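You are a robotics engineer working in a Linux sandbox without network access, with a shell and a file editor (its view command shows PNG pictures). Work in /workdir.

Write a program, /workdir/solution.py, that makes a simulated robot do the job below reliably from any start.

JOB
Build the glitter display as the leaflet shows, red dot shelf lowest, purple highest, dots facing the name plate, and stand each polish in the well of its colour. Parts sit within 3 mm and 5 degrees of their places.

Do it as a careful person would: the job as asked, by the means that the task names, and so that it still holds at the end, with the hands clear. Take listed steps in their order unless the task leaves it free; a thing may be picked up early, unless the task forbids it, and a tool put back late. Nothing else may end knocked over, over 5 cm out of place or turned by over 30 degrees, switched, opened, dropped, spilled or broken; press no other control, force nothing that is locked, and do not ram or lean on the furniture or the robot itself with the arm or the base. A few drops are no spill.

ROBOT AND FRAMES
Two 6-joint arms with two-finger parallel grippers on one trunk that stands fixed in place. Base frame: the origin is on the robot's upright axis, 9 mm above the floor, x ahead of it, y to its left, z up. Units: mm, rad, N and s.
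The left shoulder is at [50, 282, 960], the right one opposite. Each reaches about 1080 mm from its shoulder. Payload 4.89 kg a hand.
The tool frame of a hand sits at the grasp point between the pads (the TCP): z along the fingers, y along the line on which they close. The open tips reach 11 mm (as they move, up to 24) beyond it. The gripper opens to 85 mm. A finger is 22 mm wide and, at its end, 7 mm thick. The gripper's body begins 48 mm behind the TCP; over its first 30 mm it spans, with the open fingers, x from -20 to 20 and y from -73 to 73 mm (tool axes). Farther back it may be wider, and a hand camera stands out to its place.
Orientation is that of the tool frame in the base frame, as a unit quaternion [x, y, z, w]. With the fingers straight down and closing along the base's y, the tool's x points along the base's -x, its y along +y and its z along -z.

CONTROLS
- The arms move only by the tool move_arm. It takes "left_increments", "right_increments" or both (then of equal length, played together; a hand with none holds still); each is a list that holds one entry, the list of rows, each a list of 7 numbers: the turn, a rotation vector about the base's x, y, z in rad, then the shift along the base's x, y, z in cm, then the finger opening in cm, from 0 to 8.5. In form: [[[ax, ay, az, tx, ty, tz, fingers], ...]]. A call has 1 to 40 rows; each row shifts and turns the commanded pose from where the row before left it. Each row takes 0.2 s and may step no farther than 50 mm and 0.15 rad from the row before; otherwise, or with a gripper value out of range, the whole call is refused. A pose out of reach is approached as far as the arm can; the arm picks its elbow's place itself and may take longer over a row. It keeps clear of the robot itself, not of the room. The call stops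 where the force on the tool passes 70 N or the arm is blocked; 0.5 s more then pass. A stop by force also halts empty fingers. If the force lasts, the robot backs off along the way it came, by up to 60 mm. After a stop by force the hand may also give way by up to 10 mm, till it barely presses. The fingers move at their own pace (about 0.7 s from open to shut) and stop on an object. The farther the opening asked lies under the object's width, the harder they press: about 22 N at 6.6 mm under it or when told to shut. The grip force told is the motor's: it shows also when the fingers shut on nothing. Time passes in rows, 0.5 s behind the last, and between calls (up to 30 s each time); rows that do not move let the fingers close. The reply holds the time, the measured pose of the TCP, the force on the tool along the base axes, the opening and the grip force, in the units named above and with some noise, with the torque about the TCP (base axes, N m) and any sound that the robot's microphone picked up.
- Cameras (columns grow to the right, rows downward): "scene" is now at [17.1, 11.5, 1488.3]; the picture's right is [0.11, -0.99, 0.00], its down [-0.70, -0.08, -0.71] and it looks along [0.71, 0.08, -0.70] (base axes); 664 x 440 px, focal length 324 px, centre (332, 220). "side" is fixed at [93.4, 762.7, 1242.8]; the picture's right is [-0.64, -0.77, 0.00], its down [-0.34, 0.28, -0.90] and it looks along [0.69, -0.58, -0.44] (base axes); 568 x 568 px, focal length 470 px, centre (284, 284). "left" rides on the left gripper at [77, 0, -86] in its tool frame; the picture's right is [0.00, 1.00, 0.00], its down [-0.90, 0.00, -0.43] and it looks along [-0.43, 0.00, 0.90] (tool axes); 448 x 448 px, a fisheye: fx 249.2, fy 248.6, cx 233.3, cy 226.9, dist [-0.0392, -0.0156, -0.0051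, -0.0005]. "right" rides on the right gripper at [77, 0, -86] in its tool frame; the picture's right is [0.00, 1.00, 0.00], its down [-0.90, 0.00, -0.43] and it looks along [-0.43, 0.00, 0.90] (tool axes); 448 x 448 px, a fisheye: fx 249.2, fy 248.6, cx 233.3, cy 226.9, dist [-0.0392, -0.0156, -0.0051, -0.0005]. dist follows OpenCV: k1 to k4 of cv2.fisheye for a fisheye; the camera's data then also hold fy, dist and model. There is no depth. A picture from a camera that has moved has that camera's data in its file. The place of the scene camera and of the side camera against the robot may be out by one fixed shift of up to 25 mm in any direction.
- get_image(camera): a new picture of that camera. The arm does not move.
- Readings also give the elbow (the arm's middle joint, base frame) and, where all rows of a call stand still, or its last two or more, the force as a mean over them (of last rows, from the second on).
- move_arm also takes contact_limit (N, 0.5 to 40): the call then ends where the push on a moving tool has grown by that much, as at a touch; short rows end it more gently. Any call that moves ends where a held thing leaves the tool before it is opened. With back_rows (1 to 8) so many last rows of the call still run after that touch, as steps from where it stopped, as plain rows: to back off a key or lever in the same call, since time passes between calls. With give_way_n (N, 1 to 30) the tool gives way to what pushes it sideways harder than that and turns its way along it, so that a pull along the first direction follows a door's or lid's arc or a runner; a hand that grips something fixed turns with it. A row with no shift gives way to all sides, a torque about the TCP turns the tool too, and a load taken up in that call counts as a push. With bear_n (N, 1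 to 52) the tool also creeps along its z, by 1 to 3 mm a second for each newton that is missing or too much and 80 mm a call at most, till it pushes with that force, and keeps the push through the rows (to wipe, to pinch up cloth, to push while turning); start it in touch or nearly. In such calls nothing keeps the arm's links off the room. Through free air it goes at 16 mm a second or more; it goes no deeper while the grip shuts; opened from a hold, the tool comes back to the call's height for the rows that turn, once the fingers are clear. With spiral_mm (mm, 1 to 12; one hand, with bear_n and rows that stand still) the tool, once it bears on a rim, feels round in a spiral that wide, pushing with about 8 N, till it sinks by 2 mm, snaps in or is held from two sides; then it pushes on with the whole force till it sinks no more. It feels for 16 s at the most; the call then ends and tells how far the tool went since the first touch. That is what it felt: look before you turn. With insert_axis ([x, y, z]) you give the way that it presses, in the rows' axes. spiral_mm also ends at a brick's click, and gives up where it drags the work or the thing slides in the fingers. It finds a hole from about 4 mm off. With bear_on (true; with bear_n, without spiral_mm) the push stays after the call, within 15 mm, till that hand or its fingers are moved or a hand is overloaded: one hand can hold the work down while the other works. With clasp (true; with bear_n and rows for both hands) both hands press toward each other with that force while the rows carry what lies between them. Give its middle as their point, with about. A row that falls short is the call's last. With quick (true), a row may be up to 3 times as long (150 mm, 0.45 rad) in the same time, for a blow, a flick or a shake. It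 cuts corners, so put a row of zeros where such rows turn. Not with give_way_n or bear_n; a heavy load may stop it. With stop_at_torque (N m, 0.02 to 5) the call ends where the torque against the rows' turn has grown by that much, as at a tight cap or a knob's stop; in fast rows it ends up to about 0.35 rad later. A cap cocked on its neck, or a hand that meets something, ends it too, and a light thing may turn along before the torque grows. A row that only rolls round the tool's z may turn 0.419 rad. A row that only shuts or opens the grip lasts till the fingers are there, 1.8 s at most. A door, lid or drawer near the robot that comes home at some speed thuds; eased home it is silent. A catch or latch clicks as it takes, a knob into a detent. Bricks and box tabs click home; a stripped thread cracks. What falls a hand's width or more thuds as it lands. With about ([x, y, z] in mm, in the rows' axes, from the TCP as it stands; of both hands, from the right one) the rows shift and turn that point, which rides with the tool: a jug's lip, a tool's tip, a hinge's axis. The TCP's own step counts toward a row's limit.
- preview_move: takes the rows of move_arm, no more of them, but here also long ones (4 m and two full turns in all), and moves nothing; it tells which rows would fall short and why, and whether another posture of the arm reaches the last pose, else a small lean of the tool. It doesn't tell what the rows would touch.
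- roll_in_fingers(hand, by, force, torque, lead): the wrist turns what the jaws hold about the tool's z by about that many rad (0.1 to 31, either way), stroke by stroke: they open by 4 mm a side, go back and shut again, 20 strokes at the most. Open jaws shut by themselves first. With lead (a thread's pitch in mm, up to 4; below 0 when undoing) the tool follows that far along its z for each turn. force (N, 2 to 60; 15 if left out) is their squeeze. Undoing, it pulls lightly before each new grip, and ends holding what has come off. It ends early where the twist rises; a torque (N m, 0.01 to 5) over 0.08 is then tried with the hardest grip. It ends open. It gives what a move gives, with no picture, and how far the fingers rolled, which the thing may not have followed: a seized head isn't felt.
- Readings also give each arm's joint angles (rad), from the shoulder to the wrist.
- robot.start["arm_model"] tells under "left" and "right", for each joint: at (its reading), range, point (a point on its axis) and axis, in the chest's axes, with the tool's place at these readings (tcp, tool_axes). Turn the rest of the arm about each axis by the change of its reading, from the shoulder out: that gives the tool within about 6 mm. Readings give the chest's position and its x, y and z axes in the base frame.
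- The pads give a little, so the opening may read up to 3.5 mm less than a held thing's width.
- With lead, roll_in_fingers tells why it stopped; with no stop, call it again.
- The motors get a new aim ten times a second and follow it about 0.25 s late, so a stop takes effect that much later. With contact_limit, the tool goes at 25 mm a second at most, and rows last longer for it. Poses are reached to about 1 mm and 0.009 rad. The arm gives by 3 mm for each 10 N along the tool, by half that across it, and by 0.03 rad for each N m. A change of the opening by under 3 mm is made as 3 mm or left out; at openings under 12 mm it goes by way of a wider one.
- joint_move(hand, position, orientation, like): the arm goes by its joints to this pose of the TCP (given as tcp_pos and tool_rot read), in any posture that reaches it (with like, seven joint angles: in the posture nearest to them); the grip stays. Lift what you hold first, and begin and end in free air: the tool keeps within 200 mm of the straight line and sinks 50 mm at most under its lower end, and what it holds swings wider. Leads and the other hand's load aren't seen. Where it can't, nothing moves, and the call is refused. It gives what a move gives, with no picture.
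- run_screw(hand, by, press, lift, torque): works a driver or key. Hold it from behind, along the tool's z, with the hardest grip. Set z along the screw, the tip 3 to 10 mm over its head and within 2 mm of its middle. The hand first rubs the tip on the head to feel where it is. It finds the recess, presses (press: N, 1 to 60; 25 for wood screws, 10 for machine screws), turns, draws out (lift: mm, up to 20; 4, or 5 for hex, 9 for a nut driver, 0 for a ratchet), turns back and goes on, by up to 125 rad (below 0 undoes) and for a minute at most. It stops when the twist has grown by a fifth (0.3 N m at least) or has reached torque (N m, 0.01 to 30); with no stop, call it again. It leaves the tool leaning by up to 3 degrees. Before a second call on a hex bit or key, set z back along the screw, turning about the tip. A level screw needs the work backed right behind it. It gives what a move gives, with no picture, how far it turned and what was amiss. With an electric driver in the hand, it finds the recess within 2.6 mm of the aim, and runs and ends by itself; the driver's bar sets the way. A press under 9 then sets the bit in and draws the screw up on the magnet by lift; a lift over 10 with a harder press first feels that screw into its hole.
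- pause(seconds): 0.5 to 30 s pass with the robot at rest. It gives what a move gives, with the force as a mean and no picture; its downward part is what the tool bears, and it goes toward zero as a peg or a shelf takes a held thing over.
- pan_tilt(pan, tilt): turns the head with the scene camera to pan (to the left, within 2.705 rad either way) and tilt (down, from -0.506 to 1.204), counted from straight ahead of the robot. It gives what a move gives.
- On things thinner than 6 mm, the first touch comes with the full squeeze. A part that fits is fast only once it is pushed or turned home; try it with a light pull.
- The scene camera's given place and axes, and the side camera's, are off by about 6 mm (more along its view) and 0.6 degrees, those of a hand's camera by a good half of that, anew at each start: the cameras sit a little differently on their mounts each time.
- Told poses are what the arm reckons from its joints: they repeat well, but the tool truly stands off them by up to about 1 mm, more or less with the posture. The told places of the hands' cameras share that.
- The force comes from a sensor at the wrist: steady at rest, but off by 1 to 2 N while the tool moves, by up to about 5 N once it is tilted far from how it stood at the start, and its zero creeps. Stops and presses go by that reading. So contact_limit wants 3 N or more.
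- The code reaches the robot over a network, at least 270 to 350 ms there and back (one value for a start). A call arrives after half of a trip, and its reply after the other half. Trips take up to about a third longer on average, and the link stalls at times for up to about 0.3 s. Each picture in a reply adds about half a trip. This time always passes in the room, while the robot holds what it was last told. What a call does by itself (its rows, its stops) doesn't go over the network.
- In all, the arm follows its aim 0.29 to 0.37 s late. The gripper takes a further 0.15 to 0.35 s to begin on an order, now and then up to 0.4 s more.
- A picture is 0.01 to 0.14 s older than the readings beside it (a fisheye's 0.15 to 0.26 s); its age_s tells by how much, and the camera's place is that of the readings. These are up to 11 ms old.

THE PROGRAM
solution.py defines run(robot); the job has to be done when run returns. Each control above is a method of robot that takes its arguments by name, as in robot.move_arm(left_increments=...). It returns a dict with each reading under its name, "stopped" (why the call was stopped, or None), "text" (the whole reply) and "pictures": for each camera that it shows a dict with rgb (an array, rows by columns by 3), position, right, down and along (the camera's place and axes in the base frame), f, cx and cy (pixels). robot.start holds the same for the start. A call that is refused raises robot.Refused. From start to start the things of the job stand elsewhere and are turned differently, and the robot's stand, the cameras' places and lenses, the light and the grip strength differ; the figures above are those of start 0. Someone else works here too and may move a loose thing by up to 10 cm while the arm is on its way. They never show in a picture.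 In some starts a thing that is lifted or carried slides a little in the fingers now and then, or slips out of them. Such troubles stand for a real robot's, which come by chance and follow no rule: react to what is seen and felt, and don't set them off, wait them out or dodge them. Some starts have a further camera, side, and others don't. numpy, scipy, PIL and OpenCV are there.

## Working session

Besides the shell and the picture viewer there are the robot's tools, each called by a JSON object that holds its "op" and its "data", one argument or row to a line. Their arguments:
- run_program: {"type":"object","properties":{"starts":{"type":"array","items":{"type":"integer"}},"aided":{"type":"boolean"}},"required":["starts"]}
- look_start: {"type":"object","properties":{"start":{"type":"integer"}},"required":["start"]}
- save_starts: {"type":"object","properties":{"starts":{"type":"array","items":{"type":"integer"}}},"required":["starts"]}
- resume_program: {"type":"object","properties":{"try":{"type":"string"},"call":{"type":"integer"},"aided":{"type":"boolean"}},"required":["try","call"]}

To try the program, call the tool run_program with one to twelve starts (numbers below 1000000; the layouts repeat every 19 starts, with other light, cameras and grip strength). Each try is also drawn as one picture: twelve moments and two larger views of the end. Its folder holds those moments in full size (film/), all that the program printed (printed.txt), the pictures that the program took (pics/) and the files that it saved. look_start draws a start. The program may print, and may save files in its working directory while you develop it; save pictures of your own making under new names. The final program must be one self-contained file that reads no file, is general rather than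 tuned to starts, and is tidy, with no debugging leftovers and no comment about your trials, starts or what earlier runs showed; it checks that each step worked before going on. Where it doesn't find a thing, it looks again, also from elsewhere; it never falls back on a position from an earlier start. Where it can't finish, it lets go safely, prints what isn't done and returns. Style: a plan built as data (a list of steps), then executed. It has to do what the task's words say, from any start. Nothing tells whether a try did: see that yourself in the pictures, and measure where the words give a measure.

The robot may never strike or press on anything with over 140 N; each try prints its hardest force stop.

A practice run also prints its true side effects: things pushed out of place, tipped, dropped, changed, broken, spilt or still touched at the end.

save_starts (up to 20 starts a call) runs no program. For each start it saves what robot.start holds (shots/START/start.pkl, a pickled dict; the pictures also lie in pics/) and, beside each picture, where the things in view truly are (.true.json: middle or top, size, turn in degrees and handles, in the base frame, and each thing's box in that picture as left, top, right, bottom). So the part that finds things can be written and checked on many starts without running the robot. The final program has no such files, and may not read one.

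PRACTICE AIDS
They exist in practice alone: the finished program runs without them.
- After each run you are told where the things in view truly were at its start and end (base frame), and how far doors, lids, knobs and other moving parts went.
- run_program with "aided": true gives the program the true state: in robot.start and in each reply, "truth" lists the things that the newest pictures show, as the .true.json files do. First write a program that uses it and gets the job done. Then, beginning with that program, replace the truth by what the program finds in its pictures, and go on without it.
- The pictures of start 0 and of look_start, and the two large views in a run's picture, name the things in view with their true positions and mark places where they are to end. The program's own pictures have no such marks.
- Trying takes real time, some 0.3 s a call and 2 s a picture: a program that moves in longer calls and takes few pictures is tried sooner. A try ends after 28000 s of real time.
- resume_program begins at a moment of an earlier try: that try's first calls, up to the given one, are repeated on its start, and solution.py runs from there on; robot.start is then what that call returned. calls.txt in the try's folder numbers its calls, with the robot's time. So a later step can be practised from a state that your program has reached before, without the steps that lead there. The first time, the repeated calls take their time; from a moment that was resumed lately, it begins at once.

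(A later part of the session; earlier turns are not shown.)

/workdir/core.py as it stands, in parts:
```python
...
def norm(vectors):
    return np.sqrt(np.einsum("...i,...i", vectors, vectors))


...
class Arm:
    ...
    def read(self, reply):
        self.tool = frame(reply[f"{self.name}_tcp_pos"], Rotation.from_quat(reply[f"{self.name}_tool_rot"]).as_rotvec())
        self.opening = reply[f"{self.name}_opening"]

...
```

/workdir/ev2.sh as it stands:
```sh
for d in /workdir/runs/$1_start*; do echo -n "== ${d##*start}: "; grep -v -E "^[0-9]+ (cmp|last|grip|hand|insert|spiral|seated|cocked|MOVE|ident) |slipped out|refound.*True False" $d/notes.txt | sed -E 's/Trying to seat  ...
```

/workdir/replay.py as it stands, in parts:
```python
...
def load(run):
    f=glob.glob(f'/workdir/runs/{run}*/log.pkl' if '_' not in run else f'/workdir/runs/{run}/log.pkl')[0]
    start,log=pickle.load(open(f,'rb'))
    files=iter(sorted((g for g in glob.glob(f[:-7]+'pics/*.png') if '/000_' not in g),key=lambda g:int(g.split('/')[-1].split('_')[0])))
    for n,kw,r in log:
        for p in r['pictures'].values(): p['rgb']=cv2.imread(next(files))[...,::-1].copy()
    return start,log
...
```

```bash
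cd /workdir; bash ev2.sh 014 1200; ls runs/014_start57; cat runs/014_start57/printed.txt | head; grep -h -E "(insert|spiral) (left|right) cheek" runs/014_start*/notes.txt | cut -c1-100; cat stat10.py | head -40
```

```text
== 57: The display is built.|

== 58: red-shelf: the left arm fell short|The display is built.|

== 59: The display is built.|

== 60: 73 SLID right cheek 9.8|The display is built.|

== 61: The display is built.|

== 62: The display is built.|

== 63: 96 SLID gold-shelf 5.9|The display is built.|

== 64: The display is built.|

== 65: 60 SLID right cheek 7.3|The display is built.|

== 66: 60 SLID right cheek 4.7|gold-shelf: the fingers met something on their way down|gold-shelf: the gold-shelf is not where it was|The display is built.|

calls.txt
film
film.png
log.pkl
notes.txt
pics
printed.txt
solution.py
58 insert left cheek 6.4 [0.1 0.8] F[[1.5, 1.6, -1.6]]
59 spiral left cheek -3.9 [-4.5 4.0] F[[1.6, -0.9, 6.3]]
78 insert right cheek 4.3 [0.3 -0.7] F[[-0.1, -0.5, -0.8]]
79 spiral right cheek -1.0 [-0.5 -3.1] F[[0.2, -1.5, 1.3]]
59 insert left cheek 7.6 [-0.1 -0.6] F[[-1.7, -0.5, -0.1]]
60 spiral left cheek -0.7 [-1.6 -1.2] F[[0.6, -0.6, 0.0]]
78 insert right cheek 6.5 [-0.9 1.0] F[[-1.2, 1.4, 0.4]]
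79 spiral right cheek -0.1 [-1.9 0.7] F[[0.6, 1.0, 1.6]]
41 insert left cheek 6.6 [0.1 1.0] F[[1.2, 1.7, -1.3]]
42 spiral left cheek -2.0 [1.2 -0.6] F[[1.1, -1.4, 7.3]]
60 insert right cheek 6.1 [0.1 -0.3] F[[-0.1, -0.7, -0.8]]
61 spiral right cheek -0.3 [0.6 -0.7] F[[-0.6, -0.1, 0.6]]
54 insert left cheek 7.5 [0.3 0.3] F[[-0.6, 1.6, 0.3]]
55 spiral left cheek -0.1 [0.5 1.1] F[[-0.8, 1.4, 1.7]]
74 insert right cheek 5.9 [0.4 -0.7] F[[-0.4, 0.0, -0.3]]
75 spiral right cheek 0.6 [-1.6 -0.3] F[[-1.4, -0.4, 0.9]]
41 insert left cheek -0.2 [0.5 -0.5] F[[1.6, -0.6, 1.3]]
59 insert right cheek 6.4 [-0.5 -0.5] F[[-0.8, -1.4, 0.1]]
60 spiral right cheek -0.6 [-1.5 -1.1] F[[-0.3, -1.1, 0.7]]
59 insert left cheek 7.5 [-0.4 0.1] F[[-0.4, -0.7, 3.4]]
60 spiral left cheek 0.5 [0.5 -2.9] F[[-0.4, -0.7, 3.8]]
78 insert right cheek 5.4 [-0.6 -0.6] F[[-0.3, 0.0, -0.2]]
79 spiral right cheek -2.6 [-0.2 -4.4] F[[-0.8, 7.0, 6.4]]
41 insert left cheek 5.9 [0.1 0.8] F[[-0.4, -0.8, -1.5]]
42 spiral left cheek -5.7 [-2.2 4.1] F[[-5.5, -0.5, 6.1]]
60 insert right cheek -0.2 [0.3 -0.3] F[[-0.4, -0.2, 2.2]]
42 insert left cheek 5.7 [0.2 0.6] F[[0.1, 1.1, -1.2]]
43 spiral left cheek -0.2 [0.3 0.5] F[[0.1, 1.4, 1.5]]
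62 insert right cheek -0.1 [0.6 0.0] F[[0.1, -0.8, 1.0]]
42 insert left cheek 5.3 [0.0 0.8] F[[0.8, 1.0, 0.1]]
43 spiral left cheek -0.7 [-3.2 3.0] F[[0.6, 1.2, -1.2]]
61 insert right cheek 0.3 [0.3 -0.9] F[[-0.9, -0.6, 1.2]]
62 spiral right cheek -0.2 [-0.9 -3.2] F[[-3.6, -0.3, 1.0]]
42 insert left cheek 6.8 [0.2 0.7] F[[-0.5, 1.0, -0.4]]
43 spiral left cheek -0.9 [-2.1 -0.9] F[[-0.4, 0.8, 0.4]]
61 insert right cheek -1.1 [0.3 -0.2] F[[-0.6, 0.0, 0.1]]
62 spiral right cheek -4.9 [1.9 6.1] F[[-5.5, -1.7, 8.4]]
import re,sys,glob,numpy as np
from collections import defaultdict
S=defaultdict(list)
for f in sorted(glob.glob(f'runs/{sys.argv[1]}_*/notes.txt')):
    for l in open(f):
        m=re.match(r'(\d+) (insert|spiral) ([a-z ]+) (-?[\d.]+) \[(.*?)\]',l)
        if m: S[m[2],m[3].split()[-1]].append((float(m[4]),np.hypot(*map(float,m[5].split())),f[14:-10]+':'+m[1]))
        m=re.match(r'(\d+) (last|hand|seated) ([a-z ]+) seen (\S+) e (\S+) p (\S+)',l)
        if m and float(m[6])>0: S[m[2],m[3].split()[-1]].append((round(float(m[5])*(float(m[6]) if m[2]!='hand' else 1),2),0,f[14:-10]+':'+m[1]+m[3][:3]))
for k,v in sorted(S.items()):
    a=np.array([x[0] for x in v]); v.sort()
    print(k,len(a),np.percentile(a,[0,5,25,50,75,95,100]).round(2).tolist(),[(x[0],round(x[1]),x[2]) for x in v[-3:]] if k[0]=='spiral' else [(x[0],x[2]) for x in v[:3]] if k[0]!='insert' else '')
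```

View /workdir/runs/014_start59/film.png

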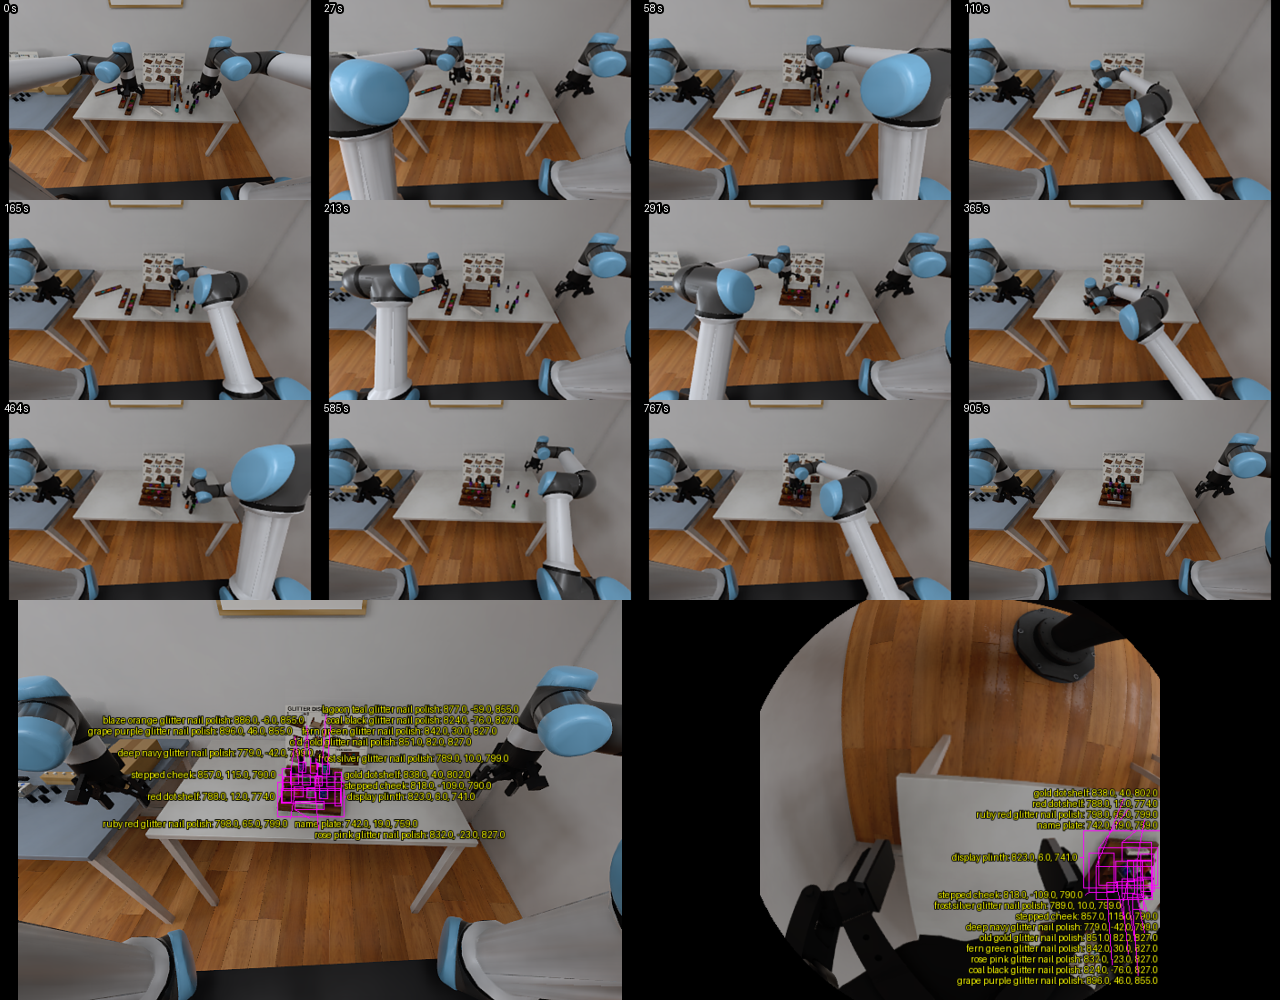

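```bash
cd /workdir && cat > endcheck.py <<'E'
"""rows: start | plinth, cheek, cheek, plate, red, silver, navy, redshelf, gold, green, pink, black, goldshelf, purple, orange, teal (x y z each) | plinth yaw"""
import sys,numpy as np
np.set_printoptions(suppress=True,precision=1,linewidth=200)
P=53.55;Y=14.3
names='plinth cheekL cheekR plate red silver navy shelfR gold green pink black shelfG purple orange teal'.split()
nom=np.array([(0,0,0),(-114,Y,48.6),(114,Y,48.6),(0,-82,18),(-P,Y-50,58),(0,Y-50,58),(P,Y-50,58),(0,Y-50,33),(-1.5*P,Y,86),(-.5*P,Y,86),(.5*P,Y,86),(1.5*P,Y,86),(0,Y,61),(-P,Y+50,114),(0,Y+50,114),(P,Y+50,114)])
A=[]
for l in open(sys.argv[1]):
    s,d=l.split('|'); p=np.array(d.replace(',',' ').split(),float).reshape(16,3)
    best=None
    for q in (p,p[[0,2,1,*range(3,16)]]):
        a,b=(q-q.mean(0))@[1,1j,0],(nom-nom.mean(0))@[1,1j,0]; r=np.sum(b*a.conj()); r/=abs(r)
        z=((q-q[0])@[1,1j,0])*r; e=np.c_[z.real,z.imag,q[:,2]-q[0,2]]-nom
        if best is None or abs(e).sum()<abs(best).sum(): best=e
    A.append(best); n=np.linalg.norm(best,axis=1); print(s,'worst %.1f'%n.max(),names[n.argmax()],best[n.argmax()])
A=np.array(A)
for n,m,s in zip(names,A.mean(0),A.std(0)): print(n,m,s)
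E
cat > end014.txt <<'E'
57|850 115 745 864 230 794 867 2 794 769 114 763 816 168 803 818 115 803 817 60 803 816 115 778 866 196 831 866 143 831 866 89 831 867 35 831 866 116 806 916 171 859 915 117 859 916 63 859
58|889 144 757 877 29 805 871 258 805 971 146 775 926 91 814 924 144 814 922 198 814 923 145 790 877 62 842 876 115 842 874 169 842 873 223 842 874 143 818 827 87 870 825 140 870 823 194 870
59|823 6 741 818 -109 790 857 115 790 742 19 759 798 65 799 789 10 799 779 -42 799 788 12 774 851 82 827 842 30 827 832 -23 827 824 -76 827 838 4 802 896 46 855 886 -6 855 877 -59 855
60|859 113 749 885 225 798 864 -2 798 778 121 767 829 170 807 824 116 807 819 63 807 824 117 782 882 192 835 877 139 835 872 85 835 865 32 835 874 112 810 928 162 863 924 108 863 920 54 863
61|880 49 748 990 16 797 765 51 797 892 129 766 939 73 806 885 81 806 832 91 806 885 82 781 958 21 834 904 29 834 851 37 834 799 46 834 878 34 809 924 -24 862 869 -15 862 816 -7 862
62|906 175 751 794 150 800 1021 169 800 898 256 769 956 213 809 903 209 809 849 204 809 903 209 784 987 166 837 934 162 837 880 157 837 827 152 837 908 160 812 965 114 865 913 110 865 858 105 865
63|834 42 756 853 155 805 846 -73 805 752 44 774 801 97 814 800 43 814 797 -11 814 799 43 789 852 121 842 849 67 842 848 14 842 847 -40 842 849 41 817 900 92 870 899 40 870 897 -14 870
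64|802 205 741 801 319 790 832 94 790 720 194 759 759 253 799 768 200 799 775 147 799 766 199 774 805 286 827 813 233 827 820 179 827 827 126 827 816 207 802 858 267 855 866 213 855 873 161 855
65|901 159 755 929 47 804 902 274 804 819 149 773 861 209 813 867 154 813 873 101 813 867 155 788 906 241 841 911 186 841 919 134 841 925 80 841 915 161 816 959 220 869 965 168 869 972 114 869
66|808 215 749 811 330 798 836 104 798 727 206 767 768 263 807 775 211 807 781 158 807 773 211 782 815 296 835 821 242 835 827 190 835 832 136 835 824 217 810 868 275 863 873 222 863 879 169 863
E
python3 endcheck.py end014.txt; python3 stat10.py 014; grep -n -B6 -A3 "fell short" runs/014_start58/notes.txt | cut -c1-170
```

```text
57 worst 3.7 silver [-0.4  3.7  0. ]
58 worst 2.2 orange [-1.9 -0.2 -1. ]
59 worst 2.5 silver [1.9 1.5 0. ]
60 worst 1.9 teal [-0.4  1.8  0. ]
61 worst 3.3 silver [0.  3.3 0. ]
62 worst 2.3 red [0.4 2.2 0. ]
63 worst 1.8 black [1.2 1.4 0. ]
64 worst 1.4 pink [ 1.4 -0.   0. ]
65 worst 2.2 red [-0.9  2.   0. ]
66 worst 2.6 navy [0.1 2.6 0. ]
plinth [0. 0. 0.] [0. 0. 0.]
cheekL [0.1 1.1 0.3] [0.5 0.5 0.3]
cheekR [0.  0.8 0.3] [0.4 0.6 0.3]
plate [0.2 0.2 0. ] [0.6 0.6 0. ]
red [-0.2  1.3 -0.1] [0.7 1.  0.3]
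silver [ 0.2  1.8 -0.1] [0.8 1.  0.3]
navy [ 0.4  1.2 -0.1] [0.5 0.7 0.3]
shelfR [0. 1. 0.] [0.4 0.9 0. ]
gold [-0.1  1.1 -0.1] [0.7 0.8 0.3]
green [ 0.1  0.7 -0.1] [1.  1.  0.3]
pink [ 0.2  0.8 -0.1] [0.7 0.8 0.3]
black [ 0.3  0.5 -0.1] [0.7 0.9 0.3]
shelfG [-0.3  0.8  0. ] [0.4 0.6 0. ]
purple [-0.2  0.8 -0.1] [1.1 1.  0.3]
orange [-0.4  0.5 -0.1] [1.  0.4 0.3]
teal [-0.   0.8 -0.1] [0.7 0.6 0.3]
('hand', 'cheek') 42 [0.42, 0.61, 0.75, 0.88, 0.92, 0.96, 0.99] [(0.42, '60:73rig'), (0.59, '64:61rig'), (0.61, '59:59rig')]
('hand', 'plate') 10 [0.82, 0.85, 0.93, 0.96, 1.0, 1.0, 1.0] [(0.82, '65:306nam'), (0.89, '59:320nam'), (0.92, '62:346nam')]
('hand', 'shelf') 63 [0.61, 0.65, 0.75, 0.83, 0.87, 0.92, 0.95] [(0.61, '61:96red'), (0.64, '57:115gol'), (0.64, '60:93red')]
('insert', 'cheek') 20 [-1.1, -0.24, 3.3, 5.9, 6.52, 7.5, 7.6] 
('insert', 'plate') 10 [-0.1, -0.1, -0.05, 3.35, 6.7, 7.43, 7.7] 
('insert', 'polish') 100 [-1.1, -0.9, -0.7, -0.5, -0.4, -0.3, -0.3] 
('insert', 'shelf') 30 [-0.5, -0.36, -0.2, -0.0, 0.1, 2.97, 11.1] 
('last', 'cheek') 24 [0.59, 0.89, 0.92, 0.95, 0.98, 0.99, 1.0] [(0.59, '61:34lef'), (0.89, '60:47lef'), (0.89, '62:47lef')]
('last', 'plate') 10 [0.76, 0.79, 0.92, 0.96, 0.98, 1.0, 1.0] [(0.76, '58:337nam'), (0.82, '60:316nam'), (0.92, '62:342nam')]
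('last', 'plinth') 170 [0.51, 0.57, 0.65, 0.73, 0.8, 0.89, 1.0] [(0.51, '61:360pli'), (0.51, '66:336pli'), (0.52, '64:317pli')]
('last', 'polish') 109 [0.27, 0.34, 0.54, 0.67, 0.76, 0.9, 0.99] [(0.27, '61:285nav'), (0.28, '66:164ora'), (0.32, '58:267nav')]
('last', 'shelf') 38 [0.0, 0.82, 0.87, 0.89, 0.91, 0.93, 0.98] [(0.0, '66:99gol'), (0.8, '63:72red'), (0.82, '61:123gol')]
('seated', 'cheek') 20 [0.77, 0.79, 0.81, 0.84, 0.86, 0.88, 0.91] [(0.77, '61:48lef'), (0.79, '59:68rig'), (0.79, '60:82rig')]
('seated', 'plate') 20 [0.6, 0.6, 0.76, 0.9, 0.92, 0.96, 1.0] [(0.6, '58:351nam'), (0.6, '64:317nam'), (0.67, '66:336nam')]
('seated', 'polish') 200 [0.27, 0.35, 0.46, 0.57, 0.68, 0.8, 0.89] [(0.27, '60:340gre'), (0.29, '60:243gre'), (0.3, '59:338sil')]
('seated', 'shelf') 29 [0.75, 0.76, 0.81, 0.83, 0.85, 0.88, 0.88] [(0.75, '62:123gol'), (0.76, '61:141gol'), (0.77, '59:142pur')]
('spiral', 'cheek') 17 [-5.7, -5.06, -2.0, -0.7, -0.2, 0.52, 0.6] [(-0.1, 2, '58:79'), (0.5, 3, '62:60'), (0.6, 2, '60:75')]
('spiral', 'plate') 5 [-0.3, -0.3, -0.3, -0.1, 0.1, 0.18, 0.2] [(-0.1, 0, '57:327'), (0.1, 1, '66:329'), (0.2, 1, '60:324')]
('spiral', 'shelf') 4 [-4.6, -4.56, -4.38, -2.7, -0.62, 0.51, 0.8] [(-4.3, 5, '61:98'), (-1.1, 5, '58:98'), (0.8, 8, '59:135')]
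37-93 grip red dot shelf 47.9
38-94 hand red dot shelf seen 0.76 e 0.83 p 1.00 d[-0.3 -0.2 0.3][-0.0 -0.1 -0.1]
39-96 hand red dot shelf seen 0.75 e 0.68 p 0.94 d[0.7 0.2 -0.7][0.0 -0.1 -0.0]
40-96 cmp plinth seen 0.32 e 0.65 p 0.81 d[0.6 -0.9 -0.0][-0.0 -0.0 0.0]
41-97 insert red dot shelf 4.1 [0.0 0.4] F[[-0.6, -0.8, -1.1]]
42-98 spiral red dot shelf -1.1 [-0.2 -4.9] F[[1.4, 11.1, 10.3]]
43:Trying to seat the red dot shelf: the left arm fell short
44-102 MOVE gold dot shelf left lean 0 roll 0.1>-1.8 at [-0.0 0.0 13.5] cost 2.0 final True goal [873.8 142.5 810.2]
45-106 cmp gold dot shelf seen 1.00 e 0.90 p 1.00 d[1.0 0.0 0.0][-0.0 0.0 0.1]
46-106 last gold dot shelf seen 1.00 e 0.87 p 1.00 d[-0.1 0.1 -0.6][0.0 0.0 -0.0]
```

```bash
cd /workdir && cat calls.py; python3 calls.py runs/014_start58 95 103 2>&1 | cut -c1-420; cat spir.py; python3 spir.py 014 330
```

```text
"""calls.py RUN a b : compact list of the calls a..b from log.pkl"""
import sys,pickle,numpy as np
np.set_printoptions(suppress=True,precision=1,linewidth=200)
st,log=pickle.load(open(f'runs/{sys.argv[1]}/log.pkl','rb'))
for i in range(int(sys.argv[2]),min(len(log),int(sys.argv[3]))+1):
    n,k,r=log[i-1]
    if n!='move_arm': print(i,n,k); continue
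    h='left' if 'left_increments' in k else 'right'; R=np.array(k[h+'_increments'][0])
    print(i,h[0],len(R),'d',R[:,3:6].sum(0)*10,'op',round(R[-1,6]*10,1),{a:b for a,b in k.items() if 'incr' not in a} or '','->t',r['t'],r[h+'_tcp_pos'],'F',r[h+'_ft_force'],'op',r[h+'_opening'],r['stopped'] or '', [l for l in r['text'].split('\n') if 'sound' in l or 'heard' in l] or '')
Traceback (most recent call last):
  File "/workdir/calls.py", line 4, in <module>
    st,log=pickle.load(open(f'runs/{sys.argv[1]}/log.pkl','rb'))
                       ~~~~^^^^^^^^^^^^^^^^^^^^^^^^^^^^^^^^^^^^
FileNotFoundError: [Errno 2] No such file or directory: 'runs/runs/014_start58/log.pkl'
import pickle,glob,sys,re,collections
C=collections.Counter()
for d in sorted(glob.glob(f'runs/{sys.argv[1]}_*')):
    try: st,log=pickle.load(open(d+'/log.pkl','rb'))
    except Exception: continue
    notes=open(d+'/notes.txt').read().splitlines()
    for i,(n,kw,r) in enumerate(log):
        if 'bear_n' in kw:
            a=[l for l in notes if re.match(f'{i} (insert|press)',l)]; b=[l for l in notes if re.match(f'{i+1} (spiral|press)',l)]
            j=notes.index(b[0]) if b else 0; c=[l for l in notes[j:j+3] if 'cmp plinth' in l]
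            t=[l for l in r['text'].splitlines() if not re.match(r'(t|left_|right_|chest|head)',l)]
            prev=[x[2]['t'] for x in log[:i] if 't' in x[2]][-1]
            print(d[14:],a[0].split(' F')[0] if a else '','>',re.sub(r'^\d+ [a-z ]+','',b[0].split(' F')[0]) if b else '',f"{r['t']-prev:.0f}s",re.search(r'd\[.*?\]',c[0])[0] if c else '',(' '.join(t)[:int(sys.argv[2])]))
57 58 insert left cheek 6.4 [0.1 0.8] > -3.9 [-4.5 4.0] 18s d[-3.4 2.8 0.0] left joints allow a turn about the tool's z of: [3.142, -2.967]
57 78 insert right cheek 4.3 [0.3 -0.7] > -1.0 [-0.5 -3.1] 8s d[-0.3 -2.3 -0.0] right joints allow a turn about the tool's z of: [2.618, -3.316] stopped in row 2 (right hand): it sank and bears again, or is held from two sides; the commanded pose is now the measured one
57 326 insert name plate 7.1 [0.3 -0.0] > -0.1 [-0.1 0.4] 4s d[-0.0 0.5 0.0] left joints allow a turn about the tool's z of: [1.745, -4.363] stopped in row 2 (left hand): it sank and bears again, or is held from two sides; the commanded pose is now the measured one
58 59 insert left cheek 7.6 [-0.1 -0.6] > -0.7 [-1.6 -1.2] 7s d[-1.7 -0.9 0.0] left joints allow a turn about the tool's z of: [3.316, -2.618] stopped in row 2 (left hand): it sank and bears again, or is held from two sides; the commanded pose is now the measured one
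58 78 insert right cheek 6.5 [-0.9 1.0] > -0.1 [-1.9 0.7] 3s d[-0.7 1.0 -0.0] left joints allow a turn about the tool's z of: [2.967, -2.967] stopped in row 2 (left hand): it sank and bears again, or is held from two sides; the commanded pose is now the measured one
58 97 insert red dot shelf 4.1 [0.0 0.4] > -1.1 [-0.2 -4.9] 18s  left joints allow a turn about the tool's z of: [4.712, -1.222]
59 41 insert left cheek 6.6 [0.1 1.0] > -2.0 [1.2 -0.6] 18s d[-5.6 -0.3 0.0] right joints allow a turn about the tool's z of: [2.443, -3.665]
59 60 insert right cheek 6.1 [0.1 -0.3] > -0.3 [0.6 -0.7] 3s d[0.0 -0.6 0.0] right joints allow a turn about the tool's z of: [2.618, -3.316] stopped in row 2 (right hand): it sank and bears again, or is held from two sides; the commanded pose is now the measured one
59 134 insert purple dot shelf 1.6 [-0.0 0.3] > 0.8 [-6.9 4.6] 18s d[-5.5 -1.4 0.0] right joints allow a turn about the tool's z of: [4.189, -1.92]
60 54 insert left cheek 7.5 [0.3 0.3] > -0.1 [0.5 1.1] 3s d[-0.2 1.0 0.0] left joints allow a turn about the tool's z of: [2.967, -2.967] stopped in row 2 (left hand): it sank and bears again, or is held from two sides; the commanded pose is now the measured one
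60 74 insert right cheek 5.9 [0.4 -0.7] > 0.6 [-1.6 -0.3] 8s d[0.3 -0.6 0.0] right joints allow a turn about the tool's z of: [2.618, -3.491] stopped in row 2 (right hand): it sank and bears again, or is held from two sides; the commanded pose is now the measured one
60 323 insert name plate 7.7 [0.3 0.2] > 0.2 [-0.4 -0.8] 4s d[-0.1 0.4 -0.0] right joints allow a turn about the tool's z of: [0.873, -5.061] stopped in row 2 (right hand): it sank and bears again, or is held from two sides; the commanded pose is now the measured one
61 59 insert right cheek 6.4 [-0.5 -0.5] > -0.6 [-1.5 -1.1] 3s d[-1.3 0.2 0.0] right joints allow a turn about the tool's z of: [0.873, -5.236] stopped in row 2 (right hand): it sank and bears again, or is held from two sides; the commanded pose is now the measured one
61 97 insert red dot shelf 11.1 [0.0 -0.6] > -4.3 [2.1 -4.7] 19s d[-1.5 -2.6 0.0] right joints allow a turn about the tool's z of: [5.585, -0.349]
61 344 insert name plate 6.7 [-0.5 0.3] > -0.3 [-1.6 0.5] 3s d[-0.1 0.2 0.0] left joints allow a turn about the tool's z of: [2.967, -2.967] stopped in row 2 (left hand): it sank and bears again, or is held from two sides; the commanded pose is now the measured one
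62 59 insert left cheek 7.5 [-0.4 0.1] > 0.5 [0.5 -2.9] 4s d[0.8 -0.1 0.0] left joints allow a turn about the tool's z of: [3.142, -2.793] stopped in row 2 (left hand): it sank and bears again, or is held from two sides; the commanded pose is now the measured one
62 78 insert right cheek 5.4 [-0.6 -0.6] > -2.6 [-0.2 -4.4] 18s d[-1.6 -0.5 -0.0] left joints allow a turn about the tool's z of: [1.745, -4.363]
63 41 insert left cheek 5.9 [0.1 0.8] > -5.7 [-2.2 4.1] 18s d[-2.4 3.7 0.0] right joints allow a turn about the tool's z of: [2.443, -3.491]
63 97 insert gold dot shelf -0.0 [-0.0 0.0] > -4.6 [1.0 1.2] 18s d[0.3 0.2 0.0] left joints allow a turn about the tool's z of: [4.887, -1.222]
64 42 insert left cheek 5.7 [0.2 0.6] > -0.2 [0.3 0.5] 3s d[-0.5 0.8 0.0] left joints allow a turn about the tool's z of: [3.142, -2.967] stopped in row 2 (left hand): it sank and bears again, or is held from two sides; the commanded pose is now the measured one
64 309 insert name plate 6.7 [0.1 0.4] > -0.3 [-1.1 1.9] 7s d[-0.3 0.4 0.0] left joints allow a turn about the tool's z of: [1.745, -4.189] stopped in row 2 (left hand): it sank and bears again, or is held from two sides; the commanded pose is now the measured one
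65 42 insert left cheek 5.3 [0.0 0.8] > -0.7 [-3.2 3.0] 10s d[-1.5 2.7 0.0] left joints allow a turn about the tool's z of: [3.142, -2.793] stopped in row 2 (left hand): it sank and bears again, or is held from two sides; the commanded pose is now the measured one
65 61 insert right cheek 0.3 [0.3 -0.9] > -0.2 [-0.9 -3.2] 7s d[-1.1 -2.8 0.0] left joints allow a turn about the tool's z of: [3.316, -2.618] stopped in row 2 (left hand): it sank and bears again, or is held from two sides; the commanded pose is now the measured one
66 42 insert left cheek 6.8 [0.2 0.7] > -0.9 [-2.1 -0.9] 8s d[-2.3 -0.6 0.0] left joints allow a turn about the tool's z of: [2.967, -2.967] stopped in row 2 (left hand): it sank and bears again, or is held from two sides; the commanded pose is now the measured one
66 61 insert right cheek -1.1 [0.3 -0.2] > -4.9 [1.9 6.1] 18s d[-1.0 5.0 0.0] left joints allow a turn about the tool's z of: [3.316, -2.618]
66 328 insert name plate 6.6 [0.0 0.7] > 0.1 [-0.3 1.4] 3s d[-0.3 0.6 0.0] left joints allow a turn about the tool's z of: [1.745, -4.363] stopped in row 2 (left hand): it sank and bears again, or is held from two sides; the commanded pose is now the measured one
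```

```bash
cd /workdir && python3 calls.py 014_start58 95 103 2>&1 | cut -c1-300; echo; python3 calls.py 014_start63 40 46 | cut -c1-300; echo;  python3 calls.py 014_start59 133 139 | cut -c1-300; cat exp_ins.py | head -60; ls runs | grep 009
```

```text
95 l 22 d [ 177.9 -280.1   81.1] op 0.0  ->t 270.0 [926.8, 160.6, 851.7] F [-0.5, -0.5, -0.7] op 47.9  
96 get_image {'camera': 'left'}
97 l 12 d [ -3.3  -0.8 -48.4] op 0.0 {'contact_limit': 5} ->t 274.6 [923.5, 160.2, 811.4] F [-0.6, -0.8, -1.1] op 47.9 stopped in row 12 (left hand): the force on the tool changed by as much as was asked; the commanded pose now lies on the row's line, as far along as the tool got 
98 l 2 d [0. 0. 0.] op 0.0 {'bear_n': 9, 'spiral_mm': 4, 'insert_axis': [0, 0, -1]} ->t 292.7 [923.3, 154.9, 806.2] F [1.4, 11.1, 10.3] op 47.9  
99 l 1 d [0. 0. 0.] op 56.9  ->t 295.2 [923.3, 155.1, 806.0] F [-0.8, -0.3, 0.4] op 57.7  
100 l 4 d [ 0.  0. 55.] op 56.9  ->t 297.1 [921.6, 149.8, 855.1] F [-0.5, -0.2, -0.2] op 57.1  
101 l 4 d [ 0.  0. 45.] op 56.9  ->t 299.1 [921.9, 149.5, 900.3] F [-0.3, 0.0, 0.1] op 57.1  
102 l 1 d [0. 0. 0.] op 85.0  ->t 300.7 [921.9, 149.4, 901.1] F [-0.4, -0.4, 0.0] op 85.1  
103 l 21 d [-100.3  269.2  -30.1] op 85.0  ->t 313.0 [821.1, 418.5, 870.7] F [-0.1, -0.5, 0.1] op 85.1  

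40 get_image {'camera': 'right'}
41 r 11 d [  1.3  -0.4 -49.3] op 0.0 {'contact_limit': 5} ->t 115.3 [837.3, 152.3, 812.5] F [-0.4, -0.8, -1.5] op 15.9 stopped in row 10 (right hand): the force on the tool changed by as much as was asked; the commanded pose now lies on the row's line, as far along as the tool got 
42 r 2 d [0. 0. 0.] op 0.0 {'bear_n': 9, 'spiral_mm': 4, 'insert_axis': [0, 0, -1]} ->t 133.1 [835.0, 155.6, 800.9] F [-5.5, -0.5, 6.1] op 15.9  
43 r 1 d [0. 0. 0.] op 24.9  ->t 135.1 [835.0, 155.5, 800.9] F [-1.5, -0.9, -0.6] op 25.1  
44 r 4 d [ 0.  0. 65.] op 24.9  ->t 137.0 [836.4, 154.2, 860.2] F [-2.1, -0.8, -1.0] op 25.1  
45 r 1 d [0. 0. 0.] op 85.0  ->t 139.2 [836.3, 154.1, 860.5] F [-1.7, -0.7, -0.5] op 84.8  
46 r 7 d [-0.8 -2.1  1.4] op 85.0  ->t 141.7 [835.3, 152.1, 861.8] F [-0.9, -0.4, -0.6] op 84.8  

133 get_image {'camera': 'right'}
134 r 12 d [  5.8  -0.5 -48.7] op 0.0 {'contact_limit': 5} ->t 377.4 [891.0, -21.4, 849.8] F [-1.8, -0.5, -0.5] op 48.0 stopped in row 12 (right hand): the force on the tool changed by as much as was asked; the commanded pose now lies on the row's line, as far along as the tool got 
135 r 2 d [0. 0. 0.] op 0.0 {'bear_n': 9, 'spiral_mm': 4, 'insert_axis': [0, 0, -1]} ->t 395.0 [884.1, -17.1, 849.0] F [0.2, -2.4, 7.2] op 48.0  
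136 r 1 d [0. 0. 0.] op 57.0  ->t 396.9 [884.3, -17.3, 849.0] F [0.2, -0.5, -0.1] op 57.7  
137 r 4 d [ 0.  0. 45.] op 57.0  ->t 398.7 [882.6, -16.1, 888.5] F [-0.4, 0.0, -0.1] op 57.3  
138 r 1 d [0. 0. 0.] op 85.0  ->t 400.3 [882.6, -16.0, 888.4] F [-0.6, 0.1, -0.2] op 85.0  
139 r 7 d [ 7.4 -4.5  4.4] op 85.0  ->t 402.8 [889.8, -20.2, 893.2] F [-0.4, -0.1, -0.2] op 85.0  

_insert = Builder.insert
RNG = np.random.default_rng(0)
def exp_insert(self, arm, way):
    part, plinth = arm.load, self.scene.plinth
    if part.name in ('gold dot shelf', 'purple dot shelf') or part.kind == 'polish' and part.name != 'teal polish': return _insert(self, arm, way)
    rel = [inverse(plinth.pose) @ w for w in way]
    for size, strat in product((1.3, 2.6) if part.kind != 'polish' else (4,), 'ABCD'):
        way = [plinth.pose @ r for r in rel]; home = way[-1]
        a = RNG.uniform(0, 6.28); off = size * np.array([np.cos(a), np.sin(a), 0])
        arm.feel([*way[:-2], shifted(way[-2], off), shifted(home, off - 4 * Z)], 15 if strat == 'C' else 4)
        s0, t0 = arm.tool[2, 3] - home[2, 3], DEV['last']['t']; before = arm.tool
        try:
            if s0 > 1.5:
                if strat == 'A': arm.send([arm.aim] * 15, bear_n=9, give_way_n=1.5, insert_axis=[0, 0, -1])
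                if strat == 'B': arm.send([arm.aim] * 2, bear_n=9, spiral_mm=4, insert_axis=[0, 0, -1])
                if strat == 'D': arm.send([shifted(arm.aim, r * c) for r, c in zip(np.r_[np.linspace(0.8, 3, 29), 0], np.tile(circle(10), (3, 1)))], bear_n=5, insert_axis=[0, 0, -1])
        except Trouble as e: print('EXP', strat, str(e)[:200])
        s1 = arm.tool[2, 3] - home[2, 3]; t1 = DEV['last']['t']; after = arm.tool
        txt = [l for l in DEV['last']['text'].split('\n') if not l.startswith(('left_', 'right_', 'chest', 'head', 't:', 'stopped in')) and 'allow a turn' not in l]
        if s1 > 2:
            arm.follow([shifted(arm.aim, max(14 - s1, 3) * Z)])
            if not _insert(self, arm, way[-2:]): print('EXP could not seat'); return False
        arm.grip(arm.opening + part.shape.play); arm.follow([shifted(arm.aim, 1 * Z)]); arm.follow([home], 1); arm.grip(0)
        arm.follow([shifted(arm.aim, 10 * Z), *way[-2::-1]], settle=2)
        view = arm.look(); f = self.fit_in_hand(arm, view, arm.held); part.pose = view.tool @ arm.held
        old = plinth.pose; self.scene.measure(plinth, view)
        print('EXP', part.kind, strat, size, f'{s0:.1f} {s1:.1f} t {t1 - t0:.1f} plinth {gap(plinth.shape, old, plinth.pose):.1f} turn {np.degrees(norm(turn_of(after @ inverse(before)))):.1f}', txt)
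    return _insert(self, arm, [plinth.pose @ r for r in rel])
Builder.insert = exp_insert
009_start1
009_start10
009_start13
009_start17
009_start8
```

```bash
cd /workdir && cat runs/009_*/notes.txt runs/009_*/printed.txt 2>/dev/null | grep -h '^EXP' | cut -c5-60 | sed 's/\[.*//' | sort | awk '{k=$1" "$2" "$3; a[k]=a[k]" | "$4">"$5" p"$9} END{for(k in a) print k,a[k]}' | sort
```

```text
cheek A 1.3  | -0.1>-0.1 p0.2 | -0.2>-0.2 p0.2 | 1.2>1.2 p0.2 | 4.4>-0.8 p0.5 | 6.8>2.6 p0.2 | 6.9>-0.5 p0.5 | 7.1>3.1 p0.1 | 7.4>-0.4 p0.3 | 7.8>7.6 p0.5 | 8.6>7.0 p0.7
cheek A 2.6  | 6.5>6.3 p0.9 | 7.7>-0.4 p0.3 | 7.7>4.5 p0.4 | 7.8>7.6 p0.3 | 7.9>7.7 p0.3 | 8.1>7.9 p0.6 | 8.3>8.0 p0.4
cheek B 1.3  | -0.6>-0.6 p0.5 | -1.4>-1.4 p0.3 | 0.2>0.2 p0.4 | 2.1>-4.8 p1.0 | 6.3>-2.2 p8.8 | 6.4>-0.4 p0.2 | 6.9>-4.4 p0.3 | 7.2>-0.1 p0.5 | 7.2>-0.4 p0.6 | 8.2>-1.2 p1.2
cheek B 2.6  | 6.7>-1.6 p0.3 | 7.4>1.7 p0.4 | 7.5>-0.3 p0.2 | 7.7>-0.6 p0.3 | 7.9>-0.4 p1.5 | 8.7>0.4 p0.7
cheek C 1.3  | -0.1>-0.1 p0.2 | -0.2>-0.2 p0.3 | -0.4>-0.4 p0.1 | 0.2>0.2 p0.4 | 0.5>0.5 p0.4 | 2.4>2.4 p0.8 | 2.8>2.8 p0.3 | 3.1>3.1 p0.4 | 6.6>6.6 p0.2
cheek C 2.6  | 1.7>1.7 p0.4 | 2.4>2.4 p0.4 | 5.0>5.0 p0.8 | 7.4>7.4 p0.4 | 7.5>7.5 p0.9 | 7.7>7.7 p0.3
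cheek D 1.3  | 0.1>0.1 p0.3 | 0.3>0.3 p0.0 | 6.0>-0.8 p0.9 | 6.0>-1.1 p3.4 | 6.6>-0.6 p0.3 | 7.4>-0.2 p1.9 | 7.6>-0.9 p0.9 | 8.0>2.2 p1.7 | 8.2>-0.3 p0.8
cheek D 2.6  | 6.2>-0.2 p0.4 | 7.1>-1.1 p1.4 | 7.2>3.4 p0.6 | 7.5>-0.4 p1.0 | 7.8>-0.6 p2.1 | 8.1>7.4 p0.9
could not seat  | > p | > p | > p | > p | > p | > p | > p | > p | > p | > p | > p | > p | > p | > p | > p
plate A 1.3  | -0.0>-0.0 p1.5 | 6.5>-0.4 p0.4 | 7.0>-0.3 p0.4 | 8.7>1.0 p0.8
plate A 2.6  | 6.4>-0.1 p0.7 | 7.1>-0.4 p0.4 | 7.7>7.6 p0.3
plate B 1.3  | 6.2>-0.2 p0.2 | 6.4>-0.4 p0.5 | 6.5>0.2 p0.5 | 7.7>-0.7 p0.3
plate B 2.6  | 7.1>0.1 p0.3 | 7.5>-0.5 p0.3 | 8.5>-0.8 p0.4
plate C 1.3  | -0.0>-0.0 p0.4 | -0.2>-0.2 p0.4 | 0.5>0.5 p0.4 | 7.1>7.1 p0.3
plate C 2.6  | 0.2>0.2 p0.4 | 6.0>6.0 p0.7 | 7.5>7.5 p0.2
plate D 1.3  | 7.5>-0.1 p0.4 | 7.6>2.6 p0.2 | 8.1>0.1 p0.6
plate D 2.6  | 0.0>0.0 p0.1 | 7.5>-0.0 p0.2 | 7.7>-0.2 p0.3
polish A 4  | 7.6>-1.1 p1.2 | 8.6>-0.6 p0.9 | 9.2>9.1 p0.5
polish B 4  | 9.3>0.4 p0.5 | 9.8>0.2 p0.6
polish C 4  | 0.1>0.1 p0.8 | 10.1>10.1 p0.4
polish D 4  | -0.3>-0.3 p0.5 | 8.1>0.4 p1.0
shelf A 1.3  | -0.1>-0.1 p0.2 | 10.6>-0.4 p0.2 | 9.9>-0.2 p0.5
shelf A 2.6  | 11.5>7.9 p0.7 | 12.6>0.4 p0.6 | 13.4>13.3 p0.7
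shelf B 1.3  | -0.0>-0.0 p0.6 | 0.3>0.3 p0.5 | 9.9>-1.3 p10.1
shelf B 2.6  | 11.9>-0.0 p0.6 | 12.5>-0.6 p0.6 | 12.5>0.3 p0.5
shelf C 1.3  | -0.5>-0.5 p0.3 | 0.1>0.1 p0.5 | 12.6>12.6 p1.7
shelf C 2.6  | 12.5>12.5 p0.2 | 13.0>13.0 p0.1 | 13.5>13.5 p0.3
shelf D 1.3  | -0.1>-0.1 p0.8 | 10.9>-0.0 p0.6 | 12.3>0.3 p1.1
shelf D 2.6  | 11.2>-0.0 p0.4 | 12.6>-0.4 p0.6 | 12.8>2.3 p0.4
```

```bash
cd /workdir && cat replay.py data.py; ls runs/014_start57/pics | head -5; grep -n -A6 "MOVE silver" runs/014_start57/notes.txt | cut -c1-150;  grep -h "MOVE.*polish.*final True" runs/014_start*/notes.txt | awk '{print $3,$7}' | sort | awk '{a[$1]=a[$1]" "$2} END{for(k in a) print k,a[k]}'
```

```text
import sys,pickle,glob,cv2
def load(run):
    f=glob.glob(f'/workdir/runs/{run}*/log.pkl' if '_' not in run else f'/workdir/runs/{run}/log.pkl')[0]
    start,log=pickle.load(open(f,'rb'))
    files=iter(sorted((g for g in glob.glob(f[:-7]+'pics/*.png') if '/000_' not in g),key=lambda g:int(g.split('/')[-1].split('_')[0])))
    for n,kw,r in log:
        for p in r['pictures'].values(): p['rgb']=cv2.imread(next(files))[...,::-1].copy()
    return start,log
class Stop(BaseException): pass
class Fake:
    REPLAY=True
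    class Refused(Exception): pass
    def __init__(s,run,upto=10**9): s.start,s.log=load(run); s.i=0; s.upto=upto
    def nxt(s,name):
        if s.i>=min(s.upto,len(s.log)) or s.log[s.i][0]!=name: raise Stop(s.i)
        s.i+=1; return s.log[s.i-1][2]
    def move_arm(s,**k): return s.nxt('move_arm')
    def get_image(s,**k): return s.nxt('get_image')
    def pause(s,**k): return s.nxt('pause')
if __name__=='__main__':
    import dev
    try: dev.run(Fake(sys.argv[1],*map(int,sys.argv[2:])))
    except Stop as e: print('replay stopped',e)
"""Views with truth from a recorded run."""
import glob,pickle,os,cv2,numpy as np
from dev import *
class Run:
    def __init__(s,name):
        s.d=d=f'/workdir/runs/{name}/'; s.name=name; s.start,s.log=pickle.load(open(d+'log.pkl','rb'))
        s.idx=[i+1 for i,c in enumerate(s.log) if c[0]=='get_image']
        s.files=dict(zip(s.idx,sorted((f for f in glob.glob(d+'pics/*.png') if '/000_' not in f),key=lambda g:int(g.split('/')[-1].split('_')[0]))))
        s.told={h:inverse(frame(s.start[h+'_tcp_pos'],Rotation.from_quat(s.start[h+'_tool_rot']).as_rotvec()))@camera_pose(s.start['pictures'][h]) for h in('left','right')}
        f=f'/tmp/mount_{name}.pkl'
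        if not os.path.exists(f): pickle.dump({h:calibrate([s.pic(i) for i in [i for i in s.idx if s.hand(i)==h][:5 if name<"010" else 7]],s.told[h]) for h in s.told},open(f,'wb'))
        s.mount=pickle.load(open(f,'rb')); s.notes=open(d+'notes.txt').read().split('\n')
        if s.start.get('truth'): s.table=s.start['truth'][0]['foot_top_z'][0]
    def hand(s,i): return s.log[i-1][1]['camera']
    def pic(s,i): return dict(s.log[i-1][2]['pictures'][s.hand(i)],rgb=cv2.imread(s.files[i])[...,::-1].copy())
    def view(s,i):
        h=s.hand(i); p=s.pic(i); op=[c[2][h+'_opening'] for c in s.log[:i] if c[0]=='move_arm'][-1]
        return View(p,camera_pose(p)@inverse(s.told[h]),s.mount[h],min(op,WIDE))
    def truth(s,i): return s.log[i-1][2]['truth'] if i else s.start['truth']
    def true_pose(s,part,i=0,near=None):
        key={'polish':part.name.split()[0]+' glitter','cheek':'cheek'}.get(part.kind,part.name); tt=[t for t in s.truth(i) if key in t['name']]
        if not tt: return None
        t=tt[-1] if part.name=='right cheek' else tt[0]
        return frame(t['centre'],np.radians(t['yaw'])*Z)@frame(turn=np.radians(t['tilt'])*X)@frame(-Z*{'polish':27,'cheek':45.6,'shelf':8,'plate':15,'plinth':11}[part.kind])
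def crop(view,centre,size=60,scale=4,parts=(),others=(),gain=1):
    c=view.project(np.array(centre,float)); M=np.array([[-scale,0,scale*(c[0]+size)],[0,-scale,scale*(c[1]+size)]])
    im=cv2.warpAffine(np.clip((view.rgb[...,::-1]*200-160)*gain+160,0,255).astype('uint8'),M,(2*size*scale,)*2,flags=cv2.INTER_CUBIC)
    if parts:
        for p in view.project(view.outline(parts,others)[0]): cv2.circle(im,(M@[*p,1]).round().astype(int),1,(0,255,0),-1)
    return im
RUNS=[os.path.basename(d) for d in sorted(glob.glob('/workdir/runs/010_*')) if os.path.exists(d+"/log.pkl")]
000_left.json
000_left.png
000_right.json
000_right.png
000_scene.json
149:280 MOVE silver polish right lean 12 roll 0.1>-0.1 at [0.0 0.0 63.0] cost 0.2 final True goal [815.7 114.4 777.1]
150-284 cmp silver polish seen 1.00 e 0.72 p 0.83 d[0.4 0.2 0.0][-0.0 0.0 -0.0]
151-284 last silver polish seen 1.00 e 0.69 p 0.88 d[-0.1 0.0 0.1][0.0 0.0 -0.0]
152-287 grip silver polish 18.7
153-289 cmp plinth seen 0.71 e 0.74 p 0.91 d[0.2 -0.1 -0.0][0.0 -0.0 0.1]
154-290 insert silver polish -0.4 [0.2 0.5] F[[-0.5, 0.1, 1.5]]
155-297 cmp plinth seen 0.96 e 0.78 p 0.87 d[-0.1 0.2 0.0][-0.0 0.0 -0.1]
orange  0 12 12 18 18 18 18 24 30 36 36
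gold  12 18 24 24 30 30 36 42 48 54
purple  0 0 12 18 24 24 36 36 48 48
red  12 12 18 18 24 24 24 24 30 6
pink  18 18 24 36 6 6 6 6 6 6
navy  0 12 12 12 12 18 18 18 30 6
silver  0 0 12 12 18 30 6 6 6 6
black  0 0 0 0 18 18 30 36 6 6
teal  12 18 18 24 24 24 30 30 48 6
green  0 0 12 18 30 30 36 6 6 6
```

```bash
cd /workdir && cat > botstat.py <<'E'
import sys,re,pickle,numpy as np
from scipy.spatial.transform import Rotation as R
np.set_printoptions(suppress=True,precision=2,linewidth=200)
run=sys.argv[1]
names='plinth cheekL cheekR plate red silver navy shelfR gold green pink black shelfG purple orange teal'.split()
P=53.55;Y=15
nom=np.array([(0,0),(-114,Y),(114,Y),(0,-82),(-P,Y-50),(0,Y-50),(P,Y-50),(0,Y-50),(-1.5*P,Y),(-.5*P,Y),(.5*P,Y),(1.5*P,Y),(0,Y),(-P,Y+50),(0,Y+50),(P,Y+50)])@[1,1j]
rows=[]
for l in open(f'end{run}.txt'):
    s,d=l.split('|'); p=np.array(d.split(),float).reshape(16,3)[:,:2]@[1,1j]
    best=None
    for q in (p,p[[0,2,1,*range(3,16)]]):
        k=[0,1,2,3,7,12]; a,b=nom[k]-nom[k].mean(),q[k]-q[k].mean(); r=np.sum(b*a.conj()); r/=abs(r); seat=(nom-nom[k].mean())*r+q[k].mean()
        if best is None or abs(q-seat).sum()<best[0]: best=(abs(q-seat).sum(),seat,q,r)
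    _,seat,q,r=best
    st,log=pickle.load(open(f'runs/{run}_start{s}/log.pkl','rb')); notes=open(f'runs/{run}_start{s}/notes.txt').read()
    for i,n in enumerate(names):
        m=re.findall(rf'(\d+) insert {n} polish \S+ \[(\S+) (\S+)\]',notes)
        if not m: continue
        c=log[int(m[-1][0])-1]; h='left' if 'left_increments' in c[1] else 'right'; M=R.from_quat(c[2][h+'_tool_rot']).as_matrix()
        cap=(np.array(c[2][h+'_tcp_pos'])+13.39*M[:,2])[:2]@[1,1j]; miss=float(m[-1][1])+1j*float(m[-1][2])
        ex=M[:2,0]@[1,1j]; ex/=abs(ex); lean=np.degrees(np.arcsin(((M[:2,2]@[1,1j])/ex).real))
        rows.append((lean,(q[i]-seat[i])/ex,(q[i]-cap)/ex,(cap-miss-seat[i])/ex,miss/ex,(q[i]-seat[i])/r,q[i]-seat[i],i,int(s)))
A=np.array(rows)
for j,t in enumerate(['end-seat (tool)','end-pads (tool)','aim-seat (tool)','miss (tool)','end-seat (plinth)','end-seat (base)'],1):
    print(t,'mean',A[:,j].mean().round(2),'sd',A[:,j].real.std().round(2),A[:,j].imag.std().round(2),'slope/30deg',(30*np.polyfit(A[:,0].real,A[:,j].real,1)[0]).round(2))
print(np.percentile(abs(A[:,1]),[50,75,90,95,100]))
for a in A[np.argsort(-abs(A[:,1]))[:8]]: print(int(a[8].real),names[int(a[7].real)],a[:6].round(1))
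for i in sorted(set(A[:,7].real)): print(names[int(i)],A[A[:,7]==i,5].mean().round(2),end='; ')
E
python3 botstat.py 014
```

```text
end-seat (tool) mean (-0.16+0.28j) sd 0.76 0.75 slope/30deg 0.07
end-pads (tool) mean (-0.7-0.19j) sd 0.68 0.66 slope/30deg 0.21
aim-seat (tool) mean (0.68+0.39j) sd 0.63 0.67 slope/30deg -0.12
miss (tool) mean (-0.14+0.08j) sd 0.33 0.34 slope/30deg -0.02
end-seat (plinth) mean (0.03+0.07j) sd 0.81 0.77 slope/30deg 0.05
end-seat (base) mean (0.18-0.32j) sd 0.75 0.75 slope/30deg -0.01
[0.88 1.36 1.72 1.95 2.4 ]
58 orange [-23.8+0.j    0.1+2.4j  -0.1+0.1j   0.5+1.8j  -0.3+0.5j  -2.1-1.1j]
58 purple [ 0.1+0.j  -2. +1.2j -0.6-0.3j -1.4+1.j  -0. +0.5j -1.6-1.7j]
57 silver [-12.4+0.j   -2. +1.2j  -1.6+0.8j  -0. +0.8j  -0.4-0.3j   0. +2.3j]
58 green [-5.5+0.j  -1.8+1.3j -0.4+0.3j -1.4+0.9j  0.1+0.1j -1.7-1.4j]
65 green [-5.5+0.j   1.3+1.5j  0.6+1.2j  0.4-0.3j  0.2+0.5j  1.1-1.6j]
61 red [-24.1+0.j   -1.9+0.3j  -1.3+0.j   -0.5+0.2j  -0.1+0.1j  -1.2+1.6j]
61 silver [-30.3+0.j   -1.7+0.8j  -2.1+0.4j   0.5+0.j   -0. +0.4j  -0.1+1.9j]
59 silver [-0.7+0.j  -0. +1.9j  0.2+0.4j  0.3+1.2j -0.6+0.2j  1.6+1.j ]
red (-0.14+0.43j); silver (0.23+0.94j); navy (0.44+0.37j); gold (-0.08+0.17j); green (0.07-0.21j); pink (0.16-0.04j); black (0.31-0.32j); purple (-0.25-0.15j); orange (-0.38-0.36j); teal (-0.03-0.11j); 
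```

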